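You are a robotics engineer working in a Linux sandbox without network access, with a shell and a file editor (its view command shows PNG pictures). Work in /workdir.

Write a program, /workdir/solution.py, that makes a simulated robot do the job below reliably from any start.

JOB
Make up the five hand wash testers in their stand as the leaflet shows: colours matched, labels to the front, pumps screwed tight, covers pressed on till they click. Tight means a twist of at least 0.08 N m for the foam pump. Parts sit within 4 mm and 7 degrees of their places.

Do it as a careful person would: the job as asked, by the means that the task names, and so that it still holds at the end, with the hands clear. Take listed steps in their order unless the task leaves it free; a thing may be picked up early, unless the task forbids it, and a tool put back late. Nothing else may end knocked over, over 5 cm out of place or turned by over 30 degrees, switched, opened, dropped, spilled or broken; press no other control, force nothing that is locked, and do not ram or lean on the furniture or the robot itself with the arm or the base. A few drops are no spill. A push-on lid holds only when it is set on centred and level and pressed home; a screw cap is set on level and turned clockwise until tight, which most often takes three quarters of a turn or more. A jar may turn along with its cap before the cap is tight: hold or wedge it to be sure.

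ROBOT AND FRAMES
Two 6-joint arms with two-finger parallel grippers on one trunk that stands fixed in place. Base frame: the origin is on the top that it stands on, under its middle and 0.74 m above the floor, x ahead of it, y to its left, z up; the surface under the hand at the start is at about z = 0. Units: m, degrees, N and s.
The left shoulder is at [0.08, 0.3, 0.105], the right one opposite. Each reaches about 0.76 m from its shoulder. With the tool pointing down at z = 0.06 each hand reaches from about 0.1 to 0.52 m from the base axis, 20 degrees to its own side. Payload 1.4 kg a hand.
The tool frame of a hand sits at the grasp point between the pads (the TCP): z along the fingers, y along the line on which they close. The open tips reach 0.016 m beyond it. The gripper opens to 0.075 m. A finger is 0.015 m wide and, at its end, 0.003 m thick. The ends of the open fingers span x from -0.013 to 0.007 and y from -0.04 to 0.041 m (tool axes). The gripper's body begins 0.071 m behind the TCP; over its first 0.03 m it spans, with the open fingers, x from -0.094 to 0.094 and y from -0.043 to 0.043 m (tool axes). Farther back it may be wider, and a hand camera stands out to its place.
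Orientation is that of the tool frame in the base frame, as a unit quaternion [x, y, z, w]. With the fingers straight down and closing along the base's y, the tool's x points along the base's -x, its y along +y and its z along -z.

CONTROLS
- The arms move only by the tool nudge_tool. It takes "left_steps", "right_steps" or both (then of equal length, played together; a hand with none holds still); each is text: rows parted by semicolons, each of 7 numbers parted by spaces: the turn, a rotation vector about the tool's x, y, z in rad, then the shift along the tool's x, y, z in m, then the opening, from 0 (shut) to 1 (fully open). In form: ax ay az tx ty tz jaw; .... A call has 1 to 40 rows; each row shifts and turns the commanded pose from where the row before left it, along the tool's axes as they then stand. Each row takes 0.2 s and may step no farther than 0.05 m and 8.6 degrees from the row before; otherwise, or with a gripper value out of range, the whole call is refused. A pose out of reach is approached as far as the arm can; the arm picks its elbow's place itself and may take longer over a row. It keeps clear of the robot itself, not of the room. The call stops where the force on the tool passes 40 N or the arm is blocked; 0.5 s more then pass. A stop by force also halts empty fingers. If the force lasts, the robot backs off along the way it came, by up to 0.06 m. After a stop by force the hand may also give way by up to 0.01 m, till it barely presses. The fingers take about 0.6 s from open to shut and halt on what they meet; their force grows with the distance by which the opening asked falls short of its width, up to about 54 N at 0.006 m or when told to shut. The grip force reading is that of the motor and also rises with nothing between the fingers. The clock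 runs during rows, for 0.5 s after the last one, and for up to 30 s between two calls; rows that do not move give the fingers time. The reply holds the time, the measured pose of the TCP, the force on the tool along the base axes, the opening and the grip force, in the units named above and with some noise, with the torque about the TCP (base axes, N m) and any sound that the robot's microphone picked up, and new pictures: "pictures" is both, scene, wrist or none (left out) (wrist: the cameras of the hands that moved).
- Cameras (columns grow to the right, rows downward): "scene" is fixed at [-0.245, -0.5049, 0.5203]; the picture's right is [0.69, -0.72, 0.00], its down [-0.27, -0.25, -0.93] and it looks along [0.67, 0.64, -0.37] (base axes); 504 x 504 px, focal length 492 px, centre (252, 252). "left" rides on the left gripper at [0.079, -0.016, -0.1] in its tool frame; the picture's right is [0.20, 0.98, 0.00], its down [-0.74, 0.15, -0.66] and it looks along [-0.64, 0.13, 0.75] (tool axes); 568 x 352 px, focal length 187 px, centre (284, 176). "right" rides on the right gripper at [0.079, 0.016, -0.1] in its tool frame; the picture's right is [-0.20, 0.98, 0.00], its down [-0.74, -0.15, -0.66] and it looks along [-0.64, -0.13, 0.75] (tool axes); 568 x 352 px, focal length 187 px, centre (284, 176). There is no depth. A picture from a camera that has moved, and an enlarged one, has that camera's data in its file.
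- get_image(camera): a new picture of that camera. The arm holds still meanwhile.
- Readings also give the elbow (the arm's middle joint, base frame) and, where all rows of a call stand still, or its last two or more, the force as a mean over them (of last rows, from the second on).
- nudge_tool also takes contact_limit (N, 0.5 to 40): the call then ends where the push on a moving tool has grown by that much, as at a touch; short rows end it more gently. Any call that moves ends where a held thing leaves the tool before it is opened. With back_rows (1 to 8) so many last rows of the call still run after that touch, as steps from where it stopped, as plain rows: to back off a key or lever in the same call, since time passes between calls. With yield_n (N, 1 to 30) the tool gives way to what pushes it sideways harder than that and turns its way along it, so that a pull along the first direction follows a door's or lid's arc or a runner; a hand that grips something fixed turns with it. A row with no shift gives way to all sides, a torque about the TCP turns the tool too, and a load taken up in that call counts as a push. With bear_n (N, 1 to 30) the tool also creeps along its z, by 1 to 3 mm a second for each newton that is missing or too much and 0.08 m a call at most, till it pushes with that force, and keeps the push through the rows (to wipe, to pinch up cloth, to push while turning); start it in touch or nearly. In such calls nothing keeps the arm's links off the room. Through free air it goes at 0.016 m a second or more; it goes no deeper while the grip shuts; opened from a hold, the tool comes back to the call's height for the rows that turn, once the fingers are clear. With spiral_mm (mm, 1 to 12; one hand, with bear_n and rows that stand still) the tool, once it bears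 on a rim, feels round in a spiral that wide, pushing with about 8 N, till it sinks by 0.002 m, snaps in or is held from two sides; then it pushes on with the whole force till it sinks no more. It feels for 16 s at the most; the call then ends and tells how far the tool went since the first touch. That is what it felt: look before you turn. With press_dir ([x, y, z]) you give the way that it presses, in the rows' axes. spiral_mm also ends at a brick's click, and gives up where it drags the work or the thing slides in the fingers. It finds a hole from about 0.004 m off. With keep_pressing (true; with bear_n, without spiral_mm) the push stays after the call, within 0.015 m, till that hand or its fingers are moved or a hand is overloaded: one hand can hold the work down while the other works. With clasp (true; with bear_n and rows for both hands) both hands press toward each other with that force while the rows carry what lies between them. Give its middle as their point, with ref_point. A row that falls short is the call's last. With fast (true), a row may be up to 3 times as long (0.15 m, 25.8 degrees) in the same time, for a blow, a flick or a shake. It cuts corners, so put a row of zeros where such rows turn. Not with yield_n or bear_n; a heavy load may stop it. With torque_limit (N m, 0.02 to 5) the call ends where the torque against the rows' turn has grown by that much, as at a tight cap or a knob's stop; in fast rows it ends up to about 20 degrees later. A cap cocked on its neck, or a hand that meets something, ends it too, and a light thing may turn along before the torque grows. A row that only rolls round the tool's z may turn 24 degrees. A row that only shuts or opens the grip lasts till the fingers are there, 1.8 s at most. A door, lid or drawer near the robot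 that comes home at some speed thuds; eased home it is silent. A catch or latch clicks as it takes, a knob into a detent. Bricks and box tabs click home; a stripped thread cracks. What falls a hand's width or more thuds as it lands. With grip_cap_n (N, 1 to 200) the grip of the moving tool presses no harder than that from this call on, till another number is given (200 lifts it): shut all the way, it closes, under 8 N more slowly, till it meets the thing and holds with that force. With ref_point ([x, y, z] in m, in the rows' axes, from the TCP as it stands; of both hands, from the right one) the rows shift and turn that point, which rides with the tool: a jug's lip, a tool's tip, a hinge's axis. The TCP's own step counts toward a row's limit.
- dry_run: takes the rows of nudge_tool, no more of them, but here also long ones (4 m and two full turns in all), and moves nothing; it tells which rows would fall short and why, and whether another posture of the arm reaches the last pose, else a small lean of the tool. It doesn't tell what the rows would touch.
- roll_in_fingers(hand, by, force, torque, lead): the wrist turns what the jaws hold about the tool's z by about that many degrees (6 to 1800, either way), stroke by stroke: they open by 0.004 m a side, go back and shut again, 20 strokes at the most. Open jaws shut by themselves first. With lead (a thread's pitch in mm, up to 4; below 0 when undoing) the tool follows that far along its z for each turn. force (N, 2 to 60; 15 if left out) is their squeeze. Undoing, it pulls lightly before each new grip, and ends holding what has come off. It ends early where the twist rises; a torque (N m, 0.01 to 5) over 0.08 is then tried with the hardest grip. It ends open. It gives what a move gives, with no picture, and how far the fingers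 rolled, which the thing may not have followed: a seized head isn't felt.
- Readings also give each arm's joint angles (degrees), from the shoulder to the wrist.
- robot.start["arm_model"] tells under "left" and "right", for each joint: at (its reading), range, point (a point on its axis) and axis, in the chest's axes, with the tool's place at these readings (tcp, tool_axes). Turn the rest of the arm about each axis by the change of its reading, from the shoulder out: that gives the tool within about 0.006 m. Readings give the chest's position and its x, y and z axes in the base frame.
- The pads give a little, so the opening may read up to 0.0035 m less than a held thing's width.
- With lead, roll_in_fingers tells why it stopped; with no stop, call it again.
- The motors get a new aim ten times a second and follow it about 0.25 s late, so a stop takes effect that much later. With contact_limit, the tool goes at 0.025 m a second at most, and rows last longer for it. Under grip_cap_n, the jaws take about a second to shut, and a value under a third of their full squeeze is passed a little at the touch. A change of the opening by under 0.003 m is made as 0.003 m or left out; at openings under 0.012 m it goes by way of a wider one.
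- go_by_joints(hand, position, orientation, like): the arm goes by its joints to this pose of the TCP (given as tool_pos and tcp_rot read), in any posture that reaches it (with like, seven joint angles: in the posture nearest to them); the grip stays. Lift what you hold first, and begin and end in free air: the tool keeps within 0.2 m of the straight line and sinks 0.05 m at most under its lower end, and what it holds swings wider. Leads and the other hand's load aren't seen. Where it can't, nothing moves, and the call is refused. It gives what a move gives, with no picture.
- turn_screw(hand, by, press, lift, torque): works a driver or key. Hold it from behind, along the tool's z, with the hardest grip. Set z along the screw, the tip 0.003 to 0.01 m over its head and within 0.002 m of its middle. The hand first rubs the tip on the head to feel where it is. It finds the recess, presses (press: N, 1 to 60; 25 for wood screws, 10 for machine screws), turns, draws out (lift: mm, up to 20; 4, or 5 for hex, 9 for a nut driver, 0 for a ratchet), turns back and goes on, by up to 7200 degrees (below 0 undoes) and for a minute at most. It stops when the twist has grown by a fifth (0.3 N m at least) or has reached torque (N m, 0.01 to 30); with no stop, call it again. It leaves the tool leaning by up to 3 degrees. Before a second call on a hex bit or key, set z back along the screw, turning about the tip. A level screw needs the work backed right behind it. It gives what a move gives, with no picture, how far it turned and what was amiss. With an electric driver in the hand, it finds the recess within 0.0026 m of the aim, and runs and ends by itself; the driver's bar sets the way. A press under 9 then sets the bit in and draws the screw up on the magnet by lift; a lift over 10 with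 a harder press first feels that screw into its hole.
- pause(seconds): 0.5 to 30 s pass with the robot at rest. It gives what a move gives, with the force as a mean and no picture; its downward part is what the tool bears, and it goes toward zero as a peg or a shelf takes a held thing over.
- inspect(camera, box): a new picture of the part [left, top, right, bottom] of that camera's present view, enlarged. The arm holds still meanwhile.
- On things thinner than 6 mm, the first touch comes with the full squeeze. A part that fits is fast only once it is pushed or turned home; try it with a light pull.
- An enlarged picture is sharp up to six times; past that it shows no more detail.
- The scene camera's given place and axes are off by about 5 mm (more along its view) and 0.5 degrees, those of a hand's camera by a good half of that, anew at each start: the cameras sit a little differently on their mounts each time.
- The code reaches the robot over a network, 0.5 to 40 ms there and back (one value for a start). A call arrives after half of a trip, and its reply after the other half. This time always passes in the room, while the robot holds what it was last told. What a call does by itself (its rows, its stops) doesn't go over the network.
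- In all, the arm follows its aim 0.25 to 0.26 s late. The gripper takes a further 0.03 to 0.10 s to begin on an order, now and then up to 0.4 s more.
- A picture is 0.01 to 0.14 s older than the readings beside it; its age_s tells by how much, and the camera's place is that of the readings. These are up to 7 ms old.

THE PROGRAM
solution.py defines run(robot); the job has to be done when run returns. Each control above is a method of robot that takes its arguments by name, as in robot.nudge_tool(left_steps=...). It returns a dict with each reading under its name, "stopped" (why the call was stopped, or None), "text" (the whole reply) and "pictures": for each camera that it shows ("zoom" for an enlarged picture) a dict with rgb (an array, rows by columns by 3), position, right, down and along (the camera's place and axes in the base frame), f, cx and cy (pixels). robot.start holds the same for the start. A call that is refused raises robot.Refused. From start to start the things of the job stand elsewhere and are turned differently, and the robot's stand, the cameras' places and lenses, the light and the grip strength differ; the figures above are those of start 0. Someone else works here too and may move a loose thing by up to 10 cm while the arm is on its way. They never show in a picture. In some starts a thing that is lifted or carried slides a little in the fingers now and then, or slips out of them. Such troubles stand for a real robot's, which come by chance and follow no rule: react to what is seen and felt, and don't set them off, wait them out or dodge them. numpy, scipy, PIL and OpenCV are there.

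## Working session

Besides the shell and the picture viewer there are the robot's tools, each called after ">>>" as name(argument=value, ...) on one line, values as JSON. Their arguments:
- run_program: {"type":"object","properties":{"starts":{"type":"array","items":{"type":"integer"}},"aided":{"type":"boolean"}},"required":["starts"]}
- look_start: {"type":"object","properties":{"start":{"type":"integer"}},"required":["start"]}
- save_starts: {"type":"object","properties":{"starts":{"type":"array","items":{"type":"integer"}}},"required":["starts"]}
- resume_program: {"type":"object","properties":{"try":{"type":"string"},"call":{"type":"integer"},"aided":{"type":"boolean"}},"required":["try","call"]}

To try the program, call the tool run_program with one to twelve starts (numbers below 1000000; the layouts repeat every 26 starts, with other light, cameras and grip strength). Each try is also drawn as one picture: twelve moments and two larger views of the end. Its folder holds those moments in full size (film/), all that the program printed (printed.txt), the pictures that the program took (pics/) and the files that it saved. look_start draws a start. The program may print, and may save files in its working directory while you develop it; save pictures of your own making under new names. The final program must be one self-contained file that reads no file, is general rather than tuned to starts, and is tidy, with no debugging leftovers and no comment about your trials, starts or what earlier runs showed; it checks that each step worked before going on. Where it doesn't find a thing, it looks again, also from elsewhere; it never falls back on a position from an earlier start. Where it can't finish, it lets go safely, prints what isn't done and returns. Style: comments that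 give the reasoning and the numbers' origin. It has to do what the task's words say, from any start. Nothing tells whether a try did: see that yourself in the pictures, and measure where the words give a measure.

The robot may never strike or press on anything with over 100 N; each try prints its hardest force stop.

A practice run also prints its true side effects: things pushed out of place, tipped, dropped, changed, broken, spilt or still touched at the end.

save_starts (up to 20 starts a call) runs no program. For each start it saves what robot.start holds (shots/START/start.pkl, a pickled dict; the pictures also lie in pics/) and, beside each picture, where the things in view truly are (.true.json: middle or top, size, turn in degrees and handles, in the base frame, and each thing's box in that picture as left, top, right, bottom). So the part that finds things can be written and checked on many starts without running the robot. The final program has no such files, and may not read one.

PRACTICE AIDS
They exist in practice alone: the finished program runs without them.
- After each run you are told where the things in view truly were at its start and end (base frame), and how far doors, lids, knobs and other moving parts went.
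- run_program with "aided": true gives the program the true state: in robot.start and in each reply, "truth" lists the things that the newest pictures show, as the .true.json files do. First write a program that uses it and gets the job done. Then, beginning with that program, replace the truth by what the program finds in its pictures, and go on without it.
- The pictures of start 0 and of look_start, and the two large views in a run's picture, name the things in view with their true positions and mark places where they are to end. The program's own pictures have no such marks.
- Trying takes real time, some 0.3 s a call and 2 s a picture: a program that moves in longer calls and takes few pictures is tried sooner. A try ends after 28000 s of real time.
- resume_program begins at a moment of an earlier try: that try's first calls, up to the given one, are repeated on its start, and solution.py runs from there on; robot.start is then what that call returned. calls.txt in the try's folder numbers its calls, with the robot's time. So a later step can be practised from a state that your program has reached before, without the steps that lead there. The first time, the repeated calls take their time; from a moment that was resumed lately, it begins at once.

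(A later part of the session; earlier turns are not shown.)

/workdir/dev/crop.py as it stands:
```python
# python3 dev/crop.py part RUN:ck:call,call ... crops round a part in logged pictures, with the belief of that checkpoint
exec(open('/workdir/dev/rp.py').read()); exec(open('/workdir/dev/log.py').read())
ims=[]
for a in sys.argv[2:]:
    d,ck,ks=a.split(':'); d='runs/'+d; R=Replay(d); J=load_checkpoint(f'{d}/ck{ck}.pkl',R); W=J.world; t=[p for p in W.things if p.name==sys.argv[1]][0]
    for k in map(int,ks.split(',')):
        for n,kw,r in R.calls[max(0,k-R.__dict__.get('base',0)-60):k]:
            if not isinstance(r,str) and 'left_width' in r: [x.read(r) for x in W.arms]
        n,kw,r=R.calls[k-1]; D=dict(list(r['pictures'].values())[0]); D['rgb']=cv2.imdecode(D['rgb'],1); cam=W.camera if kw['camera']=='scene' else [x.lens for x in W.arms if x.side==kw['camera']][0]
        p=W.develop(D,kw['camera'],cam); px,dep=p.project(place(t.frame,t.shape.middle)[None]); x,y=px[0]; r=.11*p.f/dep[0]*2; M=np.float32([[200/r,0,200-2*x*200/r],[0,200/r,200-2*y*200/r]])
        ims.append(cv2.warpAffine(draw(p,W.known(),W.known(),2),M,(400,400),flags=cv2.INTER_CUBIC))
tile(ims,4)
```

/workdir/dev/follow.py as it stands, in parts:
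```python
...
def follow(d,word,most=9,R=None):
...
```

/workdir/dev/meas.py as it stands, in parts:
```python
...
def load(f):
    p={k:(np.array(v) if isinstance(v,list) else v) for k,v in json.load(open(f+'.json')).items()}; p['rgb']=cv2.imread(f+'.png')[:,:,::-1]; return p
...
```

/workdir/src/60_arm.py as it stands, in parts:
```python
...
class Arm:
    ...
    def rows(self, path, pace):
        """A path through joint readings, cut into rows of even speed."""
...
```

>>> run_program(starts=[5,6,8,9,11,13,14,19,20,24])

```text
start 5: the program ran to its end; ended at 42 s after 22 calls; force stops 0; side effects: none; picture: runs/026_start5/film.png
truly, at the start (base frame, m): tester stand middle [0.221, 0.167, 0.017], turned -82.0 degrees; tester bottle middle [0.322, 0.031, 0.044], turned -83.0 degrees; tester bottle middle [0.408, 0.476, 0.044], turned 136.0 degrees; tester bottle middle [0.422, 0.212, 0.044], turned 159.0 degrees; tester bottle middle [0.39, 0.401, 0.044], turned 122.0 degrees; tester bottle middle [0.258, 0.41, 0.044], turned 110.0 degrees; foam pump middle [0.408, 0.051, 0.065], turned -90.0 degrees; pump cover middle [0.393, 0.309, 0.017], turned 66.0 degrees; foam pump middle [0.407, -0.169, 0.022], turned -126.0 degrees; pump cover middle [0.357, 0.24, 0.017], turned 78.0 degrees; foam pump middle [0.408, 0.101, 0.065], turned 10.0 degrees; pump cover middle [0.333, 0.332, 0.017], turned 72.0 degrees; foam pump middle [0.409, 0.001, 0.065], turned 60.0 degrees; pump cover middle [0.341, 0.182, 0.017], turned 56.0 degrees; foam pump middle [0.409, -0.049, 0.065], turned 110.0 degrees; pump cover middle [0.322, 0.495, 0.017], turned -103.0 degrees
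truly, at the end (base frame, m): tester stand middle [0.221, 0.167, 0.017], turned -82.0 degrees; tester bottle middle [0.322, 0.031, 0.044], turned -83.0 degrees; tester bottle middle [0.408, 0.476, 0.044], turned 136.0 degrees; tester bottle middle [0.422, 0.212, 0.044], turned 159.0 degrees; tester bottle middle [0.39, 0.401, 0.044], turned 122.0 degrees; tester bottle middle [0.258, 0.41, 0.044], turned 110.0 degrees; foam pump middle [0.408, 0.051, 0.065], turned -90.0 degrees; pump cover middle [0.393, 0.309, 0.017], turned 66.0 degrees; foam pump middle [0.407, -0.169, 0.022], turned -126.0 degrees; pump cover middle [0.357, 0.24, 0.017], turned 78.0 degrees; foam pump middle [0.408, 0.101, 0.065], turned 10.0 degrees; pump cover middle [0.333, 0.332, 0.017], turned 72.0 degrees; foam pump middle [0.409, 0.001, 0.065], turned 60.0 degrees; pump cover middle [0.341, 0.182, 0.017], turned 56.0 degrees; foam pump middle [0.409, -0.049, 0.065], turned 110.0 degrees; pump cover middle [0.322, 0.495, 0.017], turned -103.0 degrees
cpu 31 wall 139

start 6: the program ran to its end; ended at 41 s after 22 calls; force stops 0; side effects: none; picture: runs/026_start6/film.png
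truly, at the start (base frame, m): tester stand middle [0.234, 0.054, 0.017], turned -83.0 degrees; tester bottle middle [0.217, 0.361, 0.044], turned -32.0 degrees; tester bottle middle [0.318, 0.417, 0.044], turned 29.0 degrees; tester bottle middle [0.498, -0.235, 0.044], turned 16.0 degrees; tester bottle middle [0.424, 0.187, 0.044], turned 158.0 degrees; tester bottle middle [0.455, 0.349, 0.044], turned 171.0 degrees; foam pump middle [0.4, -0.055, 0.065], turned -90.0 degrees; pump cover middle [0.437, 0.12, 0.017], turned 119.0 degrees; foam pump middle [0.382, -0.286, 0.022], turned -133.0 degrees; pump cover middle [0.331, 0.139, 0.017], turned 107.0 degrees; foam pump middle [0.4, -0.005, 0.065], turned 10.0 degrees; pump cover middle [0.445, 0.263, 0.017], turned 86.0 degrees; foam pump middle [0.4, -0.105, 0.065], turned 60.0 degrees; pump cover middle [0.341, 0.068, 0.017], turned 82.0 degrees; foam pump middle [0.4, -0.155, 0.065], turned 110.0 degrees; pump cover middle [0.32, 0.338, 0.017], turned 71.0 degrees
truly, at the end (base frame, m): tester stand middle [0.234, 0.054, 0.017], turned -83.0 degrees; tester bottle middle [0.217, 0.361, 0.044], turned -32.0 degrees; tester bottle middle [0.318, 0.417, 0.044], turned 29.0 degrees; tester bottle middle [0.498, -0.235, 0.044], turned 16.0 degrees; tester bottle middle [0.424, 0.187, 0.044], turned 158.0 degrees; tester bottle middle [0.455, 0.349, 0.044], turned 171.0 degrees; foam pump middle [0.4, -0.055, 0.065], turned -90.0 degrees; pump cover middle [0.437, 0.12, 0.017], turned 119.0 degrees; foam pump middle [0.382, -0.286, 0.022], turned -133.0 degrees; pump cover middle [0.331, 0.139, 0.017], turned 107.0 degrees; foam pump middle [0.4, -0.005, 0.065], turned 10.0 degrees; pump cover middle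 [0.445, 0.263, 0.017], turned 86.0 degrees; foam pump middle [0.4, -0.105, 0.065], turned 60.0 degrees; pump cover middle [0.341, 0.068, 0.017], turned 82.0 degrees; foam pump middle [0.4, -0.155, 0.065], turned 110.0 degrees; pump cover middle [0.32, 0.338, 0.017], turned 71.0 degrees
cpu 44 wall 199

start 8: the program ran to its end; ended at 41 s after 22 calls; force stops 0; side effects: none; picture: runs/026_start8/film.png
truly, at the start (base frame, m): tester stand middle [0.302, 0.087, 0.017], turned -95.0 degrees; tester bottle middle [0.52, 0.146, 0.044], turned -98.0 degrees; tester bottle middle [0.508, 0.381, 0.044], turned -173.0 degrees; tester bottle middle [0.479, 0.086, 0.044], turned 3.0 degrees; tester bottle middle [0.496, 0.246, 0.044], turned -102.0 degrees; tester bottle middle [0.298, 0.342, 0.044], turned 10.0 degrees; foam pump middle [0.5, -0.055, 0.065], turned -90.0 degrees; pump cover middle [0.398, 0.222, 0.017], turned 108.0 degrees; foam pump middle [0.496, -0.268, 0.017], turned -122.0 degrees; pump cover middle [0.408, 0.14, 0.017], turned 105.0 degrees; foam pump middle [0.5, -0.005, 0.065], turned 10.0 degrees; pump cover middle [0.379, 0.352, 0.017], turned 55.0 degrees; foam pump middle [0.5, -0.105, 0.065], turned 60.0 degrees; pump cover middle [0.388, 0.08, 0.017], turned 171.0 degrees; foam pump middle [0.5, -0.155, 0.065], turned 110.0 degrees; pump cover middle [0.436, 0.336, 0.017], turned 86.0 degrees
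truly, at the end (base frame, m): tester stand middle [0.302, 0.087, 0.017], turned -95.0 degrees; tester bottle middle [0.52, 0.146, 0.044], turned -98.0 degrees; tester bottle middle [0.508, 0.381, 0.044], turned -173.0 degrees; tester bottle middle [0.479, 0.086, 0.044], turned 3.0 degrees; tester bottle middle [0.496, 0.246, 0.044], turned -102.0 degrees; tester bottle middle [0.298, 0.342, 0.044], turned 10.0 degrees; foam pump middle [0.5, -0.055, 0.065], turned -90.0 degrees; pump cover middle [0.398, 0.222, 0.017], turned 108.0 degrees; foam pump middle [0.496, -0.268, 0.017], turned -122.0 degrees; pump cover middle [0.408, 0.14, 0.017], turned 105.0 degrees; foam pump middle [0.5, -0.005, 0.065], turned 10.0 degrees; pump cover middle [0.379, 0.352, 0.017], turned 55.0 degrees; foam pump middle [0.5, -0.105, 0.065], turned 60.0 degrees; pump cover middle [0.388, 0.08, 0.017], turned 171.0 degrees; foam pump middle [0.5, -0.155, 0.065], turned 110.0 degrees; pump cover middle [0.436, 0.336, 0.017], turned 86.0 degrees
cpu 41 wall 196

start 9: the program ran to its end; ended at 42 s after 22 calls; force stops 0; side effects: none; picture: runs/026_start9/film.png
truly, at the start (base frame, m): tester stand middle [0.153, 0.031, 0.017], turned -95.0 degrees; tester bottle middle [0.362, 0.189, 0.044], turned -78.0 degrees; tester bottle middle [0.368, 0.378, 0.044], turned 106.0 degrees; tester bottle middle [0.259, -0.016, 0.044], turned 34.0 degrees; tester bottle middle [0.524, 0.372, 0.044], turned -10.0 degrees; tester bottle middle [0.171, 0.326, 0.044], turned -73.0 degrees; foam pump middle [0.357, -0.062, 0.065], turned -91.0 degrees; pump cover middle [0.257, 0.233, 0.017], turned 110.0 degrees; foam pump middle [0.363, -0.254, 0.022], turned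 138.0 degrees; pump cover middle [0.264, 0.153, 0.017], turned 111.0 degrees; foam pump middle [0.358, -0.012, 0.065], turned 9.0 degrees; pump cover middle [0.354, 0.275, 0.017], turned 91.0 degrees; foam pump middle [0.356, -0.112, 0.065], turned 59.0 degrees; pump cover middle [0.252, 0.092, 0.017], turned 76.0 degrees; foam pump middle [0.355, -0.162, 0.065], turned 109.0 degrees; pump cover middle [0.3, 0.37, 0.017], turned 82.0 degrees
truly, at the end (base frame, m): tester stand middle [0.153, 0.031, 0.017], turned -95.0 degrees; tester bottle middle [0.362, 0.189, 0.044], turned -78.0 degrees; tester bottle middle [0.368, 0.378, 0.044], turned 106.0 degrees; tester bottle middle [0.259, -0.016, 0.044], turned 34.0 degrees; tester bottle middle [0.524, 0.372, 0.044], turned -10.0 degrees; tester bottle middle [0.171, 0.326, 0.044], turned -73.0 degrees; foam pump middle [0.357, -0.062, 0.065], turned -91.0 degrees; pump cover middle [0.257, 0.233, 0.017], turned 110.0 degrees; foam pump middle [0.363, -0.254, 0.022], turned 138.0 degrees; pump cover middle [0.264, 0.153, 0.017], turned 111.0 degrees; foam pump middle [0.358, -0.012, 0.065], turned 9.0 degrees; pump cover middle [0.354, 0.275, 0.017], turned 91.0 degrees; foam pump middle [0.356, -0.112, 0.065], turned 59.0 degrees; pump cover middle [0.252, 0.092, 0.017], turned 76.0 degrees; foam pump middle [0.355, -0.162, 0.065], turned 109.0 degrees; pump cover middle [0.3, 0.37, 0.017], turned 82.0 degrees
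cpu 78 wall 234

start 11: the program ran to its end; ended at 42 s after 22 calls; force stops 0; side effects: none; picture: runs/026_start11/film.png
truly, at the start (base frame, m): tester stand middle [0.302, 0.144, 0.017], turned -88.0 degrees; tester bottle middle [0.441, 0.41, 0.044], turned 119.0 degrees; tester bottle middle [0.187, 0.401, 0.044], turned 112.0 degrees; tester bottle middle [0.165, 0.065, 0.044], turned 40.0 degrees; tester bottle middle [0.549, 0.399, 0.044], turned 121.0 degrees; tester bottle middle [0.461, 0.277, 0.044], turned 83.0 degrees; foam pump middle [0.457, -0.012, 0.065], turned -92.0 degrees; pump cover middle [0.383, 0.265, 0.017], turned 71.0 degrees; foam pump middle [0.451, -0.209, 0.022], turned 134.0 degrees; pump cover middle [0.473, 0.156, 0.017], turned 41.0 degrees; foam pump middle [0.459, 0.038, 0.065], turned 8.0 degrees; pump cover middle [0.402, 0.323, 0.017], turned 74.0 degrees; foam pump middle [0.455, -0.062, 0.065], turned 58.0 degrees; pump cover middle [0.41, 0.103, 0.017], turned 87.0 degrees; foam pump middle [0.453, -0.112, 0.065], turned 108.0 degrees; pump cover middle [0.273, 0.447, 0.017], turned 97.0 degrees
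truly, at the end (base frame, m): tester stand middle [0.302, 0.144, 0.017], turned -88.0 degrees; tester bottle middle [0.441, 0.41, 0.044], turned 119.0 degrees; tester bottle middle [0.187, 0.401, 0.044], turned 112.0 degrees; tester bottle middle [0.165, 0.065, 0.044], turned 40.0 degrees; tester bottle middle [0.549, 0.399, 0.044], turned 121.0 degrees; tester bottle middle [0.461, 0.277, 0.044], turned 83.0 degrees; foam pump middle [0.457, -0.012, 0.065], turned -92.0 degrees; pump cover middle [0.383, 0.265, 0.017], turned 71.0 degrees; foam pump middle [0.451, -0.209, 0.022], turned 134.0 degrees; pump cover middle [0.473, 0.156, 0.017], turned 41.0 degrees; foam pump middle [0.459, 0.038, 0.065], turned 8.0 degrees; pump cover middle [0.402, 0.323, 0.017], turned 74.0 degrees; foam pump middle [0.455, -0.062, 0.065], turned 58.0 degrees; pump cover middle [0.41, 0.103, 0.017], turned 87.0 degrees; foam pump middle [0.453, -0.112, 0.065], turned 108.0 degrees; pump cover middle [0.273, 0.447, 0.017], turned 97.0 degrees
cpu 40 wall 180

start 13: the program ran to its end; ended at 41 s after 22 calls; force stops 0; side effects: none; picture: runs/026_start13/film.png
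truly, at the start (base frame, m): tester stand middle [0.288, 0.056, 0.017], turned -78.0 degrees; tester bottle middle [0.559, 0.341, 0.044], turned 144.0 degrees; tester bottle middle [0.42, 0.41, 0.044], turned -84.0 degrees; tester bottle middle [0.489, 0.199, 0.044], turned 112.0 degrees; tester bottle middle [0.487, 0.31, 0.044], turned 90.0 degrees; tester bottle middle [0.263, 0.355, 0.044], turned -14.0 degrees; foam pump middle [0.442, -0.078, 0.065], turned -78.0 degrees; pump cover middle [0.399, 0.231, 0.017], turned 94.0 degrees; foam pump middle [0.473, -0.225, 0.065], turned -28.0 degrees; pump cover middle [0.4, 0.115, 0.017], turned 75.0 degrees; foam pump middle [0.511, 0.083, 0.022], turned 62.0 degrees; pump cover middle [0.388, 0.3, 0.017], turned 96.0 degrees; foam pump middle [0.452, -0.127, 0.065], turned 72.0 degrees; pump cover middle [0.434, 0.047, 0.017], turned -40.0 degrees; foam pump middle [0.463, -0.176, 0.065], turned 122.0 degrees; pump cover middle [0.354, 0.382, 0.017], turned 81.0 degrees
truly, at the end (base frame, m): tester stand middle [0.288, 0.056, 0.017], turned -78.0 degrees; tester bottle middle [0.559, 0.341, 0.044], turned 144.0 degrees; tester bottle middle [0.42, 0.41, 0.044], turned -84.0 degrees; tester bottle middle [0.489, 0.199, 0.044], turned 112.0 degrees; tester bottle middle [0.487, 0.31, 0.044], turned 90.0 degrees; tester bottle middle [0.263, 0.355, 0.044], turned -14.0 degrees; foam pump middle [0.442, -0.078, 0.065], turned -78.0 degrees; pump cover middle [0.399, 0.231, 0.017], turned 94.0 degrees; foam pump middle [0.473, -0.225, 0.065], turned -28.0 degrees; pump cover middle [0.4, 0.115, 0.017], turned 75.0 degrees; foam pump middle [0.511, 0.083, 0.022], turned 62.0 degrees; pump cover middle [0.388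, 0.3, 0.017], turned 96.0 degrees; foam pump middle [0.452, -0.127, 0.065], turned 72.0 degrees; pump cover middle [0.434, 0.047, 0.017], turned -40.0 degrees; foam pump middle [0.463, -0.176, 0.065], turned 122.0 degrees; pump cover middle [0.354, 0.382, 0.017], turned 81.0 degrees
cpu 32 wall 162

start 14: the program ran to its end; ended at 42 s after 22 calls; force stops 0; side effects: none; picture: runs/026_start14/film.png
truly, at the start (base frame, m): tester stand middle [0.205, 0.035, 0.017], turned -91.0 degrees; tester bottle middle [0.422, 0.324, 0.044], turned -78.0 degrees; tester bottle middle [0.236, 0.381, 0.044], turned 112.0 degrees; tester bottle middle [0.407, 0.122, 0.044], turned -87.0 degrees; tester bottle middle [0.488, 0.376, 0.044], turned 133.0 degrees; tester bottle middle [0.402, 0.24, 0.044], turned 37.0 degrees; foam pump middle [0.361, -0.062, 0.065], turned -93.0 degrees; pump cover middle [0.276, 0.229, 0.017], turned 82.0 degrees; foam pump middle [0.365, -0.256, 0.022], turned 34.0 degrees; pump cover middle [0.283, 0.173, 0.017], turned 69.0 degrees; foam pump middle [0.363, -0.012, 0.065], turned 7.0 degrees; pump cover middle [0.317, 0.293, 0.017], turned 74.0 degrees; foam pump middle [0.358, -0.112, 0.065], turned 57.0 degrees; pump cover middle [0.331, 0.102, 0.017], turned 75.0 degrees; foam pump middle [0.356, -0.162, 0.065], turned 107.0 degrees; pump cover middle [0.352, 0.376, 0.017], turned 159.0 degrees
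truly, at the end (base frame, m): tester stand middle [0.205, 0.035, 0.017], turned -91.0 degrees; tester bottle middle [0.422, 0.324, 0.044], turned -78.0 degrees; tester bottle middle [0.236, 0.381, 0.044], turned 112.0 degrees; tester bottle middle [0.407, 0.122, 0.044], turned -87.0 degrees; tester bottle middle [0.488, 0.376, 0.044], turned 133.0 degrees; tester bottle middle [0.402, 0.24, 0.044], turned 37.0 degrees; foam pump middle [0.361, -0.062, 0.065], turned -93.0 degrees; pump cover middle [0.276, 0.229, 0.017], turned 82.0 degrees; foam pump middle [0.365, -0.256, 0.022], turned 34.0 degrees; pump cover middle [0.283, 0.173, 0.017], turned 69.0 degrees; foam pump middle [0.363, -0.012, 0.065], turned 7.0 degrees; pump cover middle [0.317, 0.293, 0.017], turned 74.0 degrees; foam pump middle [0.358, -0.112, 0.065], turned 57.0 degrees; pump cover middle [0.331, 0.102, 0.017], turned 75.0 degrees; foam pump middle [0.356, -0.162, 0.065], turned 107.0 degrees; pump cover middle [0.352, 0.376, 0.017], turned 159.0 degrees
cpu 32 wall 163

start 19: the program ran to its end; ended at 42 s after 22 calls; force stops 0; side effects: none; picture: runs/026_start19/film.png
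truly, at the start (base frame, m): tester stand middle [0.29, 0.117, 0.017], turned -90.0 degrees; tester bottle middle [0.197, 0.078, 0.044], turned -124.0 degrees; tester bottle middle [0.245, 0.353, 0.044], turned -80.0 degrees; tester bottle middle [0.466, 0.112, 0.044], turned 135.0 degrees; tester bottle middle [0.335, 0.42, 0.044], turned 180.0 degrees; tester bottle middle [0.566, 0.344, 0.044], turned 48.0 degrees; foam pump middle [0.468, -0.073, 0.065], turned -90.0 degrees; pump cover middle [0.411, 0.214, 0.017], turned 88.0 degrees; foam pump middle [0.445, -0.277, 0.02], turned -87.0 degrees; pump cover middle [0.385, 0.155, 0.017], turned 96.0 degrees; foam pump middle [0.468, -0.023, 0.065], turned 10.0 degrees; pump cover middle [0.415, 0.279, 0.017], turned -178.0 degrees; foam pump middle [0.468, -0.123, 0.065], turned 60.0 degrees; pump cover middle [0.42, 0.049, 0.017], turned 75.0 degrees; foam pump middle [0.469, -0.173, 0.065], turned 110.0 degrees; pump cover middle [0.393, 0.38, 0.017], turned 26.0 degrees
truly, at the end (base frame, m): tester stand middle [0.29, 0.117, 0.017], turned -90.0 degrees; tester bottle middle [0.197, 0.078, 0.044], turned -124.0 degrees; tester bottle middle [0.245, 0.353, 0.044], turned -80.0 degrees; tester bottle middle [0.466, 0.112, 0.044], turned 135.0 degrees; tester bottle middle [0.335, 0.42, 0.044], turned 180.0 degrees; tester bottle middle [0.566, 0.344, 0.044], turned 48.0 degrees; foam pump middle [0.468, -0.073, 0.065], turned -90.0 degrees; pump cover middle [0.411, 0.214, 0.017], turned 88.0 degrees; foam pump middle [0.445, -0.277, 0.02], turned -87.0 degrees; pump cover middle [0.385, 0.155, 0.017], turned 96.0 degrees; foam pump middle [0.468, -0.023, 0.065], turned 10.0 degrees; pump cover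 middle [0.415, 0.279, 0.017], turned -178.0 degrees; foam pump middle [0.468, -0.123, 0.065], turned 60.0 degrees; pump cover middle [0.42, 0.049, 0.017], turned 75.0 degrees; foam pump middle [0.469, -0.173, 0.065], turned 110.0 degrees; pump cover middle [0.393, 0.38, 0.017], turned 26.0 degrees
cpu 31 wall 148

start 20: the program ran to its end; ended at 42 s after 22 calls; force stops 0; side effects: none; picture: runs/026_start20/film.png
truly, at the start (base frame, m): tester stand middle [0.297, 0.045, 0.017], turned -92.0 degrees; tester bottle middle [0.498, 0.226, 0.044], turned 36.0 degrees; tester bottle middle [0.523, 0.325, 0.044], turned -30.0 degrees; tester bottle middle [0.29, 0.33, 0.044], turned -29.0 degrees; tester bottle middle [0.516, 0.12, 0.044], turned 32.0 degrees; tester bottle middle [0.354, 0.407, 0.044], turned 178.0 degrees; foam pump middle [0.5, -0.055, 0.065], turned -90.0 degrees; pump cover middle [0.414, 0.213, 0.017], turned 83.0 degrees; foam pump middle [0.473, -0.257, 0.022], turned -152.0 degrees; pump cover middle [0.383, 0.158, 0.017], turned 113.0 degrees; foam pump middle [0.5, -0.005, 0.065], turned 10.0 degrees; pump cover middle [0.375, 0.303, 0.017], turned 76.0 degrees; foam pump middle [0.5, -0.105, 0.065], turned 60.0 degrees; pump cover middle [0.409, 0.1, 0.017], turned 99.0 degrees; foam pump middle [0.5, -0.155, 0.065], turned 110.0 degrees; pump cover middle [0.458, 0.371, 0.017], turned 80.0 degrees
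truly, at the end (base frame, m): tester stand middle [0.297, 0.045, 0.017], turned -92.0 degrees; tester bottle middle [0.498, 0.226, 0.044], turned 36.0 degrees; tester bottle middle [0.523, 0.325, 0.044], turned -30.0 degrees; tester bottle middle [0.29, 0.33, 0.044], turned -29.0 degrees; tester bottle middle [0.516, 0.12, 0.044], turned 32.0 degrees; tester bottle middle [0.354, 0.407, 0.044], turned 178.0 degrees; foam pump middle [0.5, -0.055, 0.065], turned -90.0 degrees; pump cover middle [0.414, 0.213, 0.017], turned 83.0 degrees; foam pump middle [0.473, -0.257, 0.022], turned -152.0 degrees; pump cover middle [0.383, 0.158, 0.017], turned 113.0 degrees; foam pump middle [0.5, -0.005, 0.065], turned 10.0 degrees; pump cover middle [0.375, 0.303, 0.017], turned 76.0 degrees; foam pump middle [0.5, -0.105, 0.065], turned 60.0 degrees; pump cover middle [0.409, 0.1, 0.017], turned 99.0 degrees; foam pump middle [0.5, -0.155, 0.065], turned 110.0 degrees; pump cover middle [0.458, 0.371, 0.017], turned 80.0 degrees
cpu 35 wall 186

start 24: the program ran to its end; ended at 42 s after 22 calls; force stops 0; side effects: none; picture: runs/026_start24/film.png
truly, at the start (base frame, m): tester stand middle [0.285, 0.07, 0.017], turned -90.0 degrees; tester bottle middle [0.155, 0.072, 0.044], turned 131.0 degrees; tester bottle middle [0.532, 0.332, 0.044], turned -71.0 degrees; tester bottle middle [0.365, -0.146, 0.044], turned -52.0 degrees; tester bottle middle [0.449, 0.272, 0.044], turned -166.0 degrees; tester bottle middle [0.487, 0.202, 0.044], turned -103.0 degrees; foam pump middle [0.455, -0.028, 0.065], turned -89.0 degrees; pump cover middle [0.362, 0.234, 0.017], turned 124.0 degrees; foam pump middle [0.458, -0.225, 0.022], turned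 143.0 degrees; pump cover middle [0.353, 0.046, 0.017], turned 89.0 degrees; foam pump middle [0.454, 0.022, 0.065], turned 11.0 degrees; pump cover middle [0.327, 0.317, 0.017], turned 99.0 degrees; foam pump middle [0.456, -0.078, 0.065], turned 61.0 degrees; pump cover middle [0.409, 0.094, 0.017], turned 77.0 degrees; foam pump middle [0.457, -0.128, 0.065], turned 111.0 degrees; pump cover middle [0.31, 0.379, 0.017], turned 90.0 degrees
truly, at the end (base frame, m): tester stand middle [0.285, 0.07, 0.017], turned -90.0 degrees; tester bottle middle [0.155, 0.072, 0.044], turned 131.0 degrees; tester bottle middle [0.532, 0.332, 0.044], turned -71.0 degrees; tester bottle middle [0.365, -0.146, 0.044], turned -52.0 degrees; tester bottle middle [0.449, 0.272, 0.044], turned -166.0 degrees; tester bottle middle [0.487, 0.202, 0.044], turned -103.0 degrees; foam pump middle [0.455, -0.028, 0.065], turned -89.0 degrees; pump cover middle [0.362, 0.234, 0.017], turned 124.0 degrees; foam pump middle [0.458, -0.225, 0.022], turned 143.0 degrees; pump cover middle [0.353, 0.046, 0.017], turned 89.0 degrees; foam pump middle [0.454, 0.022, 0.065], turned 11.0 degrees; pump cover middle [0.327, 0.317, 0.017], turned 99.0 degrees; foam pump middle [0.456, -0.078, 0.065], turned 61.0 degrees; pump cover middle [0.409, 0.094, 0.017], turned 77.0 degrees; foam pump middle [0.457, -0.128, 0.065], turned 111.0 degrees; pump cover middle [0.31, 0.379, 0.017], turned 90.0 degrees
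cpu 34 wall 166
```

```bash
cd /workdir
python3 - <<'E'
import pickle,numpy as np
c=pickle.load(open(f'/workdir/runs/025_start1/log.pkl','rb'))[1]
k0=[k for k,x in enumerate(c) if isinstance(x[2],str)][0]
for k in list(range(588,595))+[k0-1,k0]:
    n,kw,r=c[k]; rows=(kw.get('right_steps') or kw.get('left_steps') or '').split(';')
    print(k+1,n,list(kw)[0],len(rows),rows[0][:70],r if isinstance(r,str) else (r.get('right_joint angles'),r.get('stopped')))
E
sed -n 141,146p runs/025_start1/trace.txt | cut -c1-150
```

```text
589 get_image camera 1  (None, None)
590 nudge_tool right_steps 38 0.001927 -0.002869 -0.140569 0.003042 -0.003912 -0.004390 0.645333 ([-17.3, -26.8, 0.0, 134.8, 87.2, 55.4, -96.6], None)
591 nudge_tool right_steps 40 0.000860 0.000187 -0.137738 0.002590 -0.004613 -0.004069 0.645333 ([-17.5, -26.8, 0.0, 134.8, 87.3, 55.5, -100.8], None)
592 nudge_tool right_steps 5 0.003964 0.002796 0.117353 0.001393 0.000400 0.004879 0.645333 ([-15.9, -25.8, 0.0, 135.3, 83.8, 55.6, -84.9], None)
593 nudge_tool right_steps 40 0.000629 -0.000937 -0.143903 0.002634 -0.004482 -0.004207 0.645333 ([-21.3, -25.9, 0.0, 135.0, 87.2, 56.6, -115.4], None)
594 nudge_tool right_steps 2 0.000000 0.000000 0.000000 0.000000 0.000000 0.000000 0.645333 ([-21.3, -26.0, 0.0, 134.9, 87.3, 56.6, -115.3], None)
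595 nudge_tool right_steps 38 -0.002121 -0.005342 -0.139612 0.001562 -0.003738 -0.004564 0.645333 ([-21.3, -26.0, 0.0, 134.9, 87.3, 56.6, -115.3], None)
605 inspect camera 1  (None, None)
606 nudge_tool right_steps 27 -0.032519 0.066849 -0.145638 0.012139 -0.004757 0.013090 0.645333 row 1 steps farther than a row can; nothing moved
  921s c594 !! take the right arm has no clear way
  921s c594 TAKE yellow pump right cost 5.0 tilt 36 lean 106 facing 0.0 [180.3, -140.7, 36.4] true-est [1.5, -2.6, -0.0] z0.022 yaw-120.0 tilt106
  921s c594 !! take the right arm has no clear way
  921s c594 TAKE pink cover left cost 0.2 tilt 10 lean 0 facing 0.0 [443.4, 231.1, -0.1] true-est [1.5, -2.1, 0.0] z0.017 yaw79.0 tilt0
  935s c605   held 30.5 share 0.86 -0.0 0.1 0.2 / -0.3 -0.4 0.4 true-est [1.0, -2.0, -0.1] z0.034 yaw79.0 tilt0
  935s c605   to home tilt 9
```

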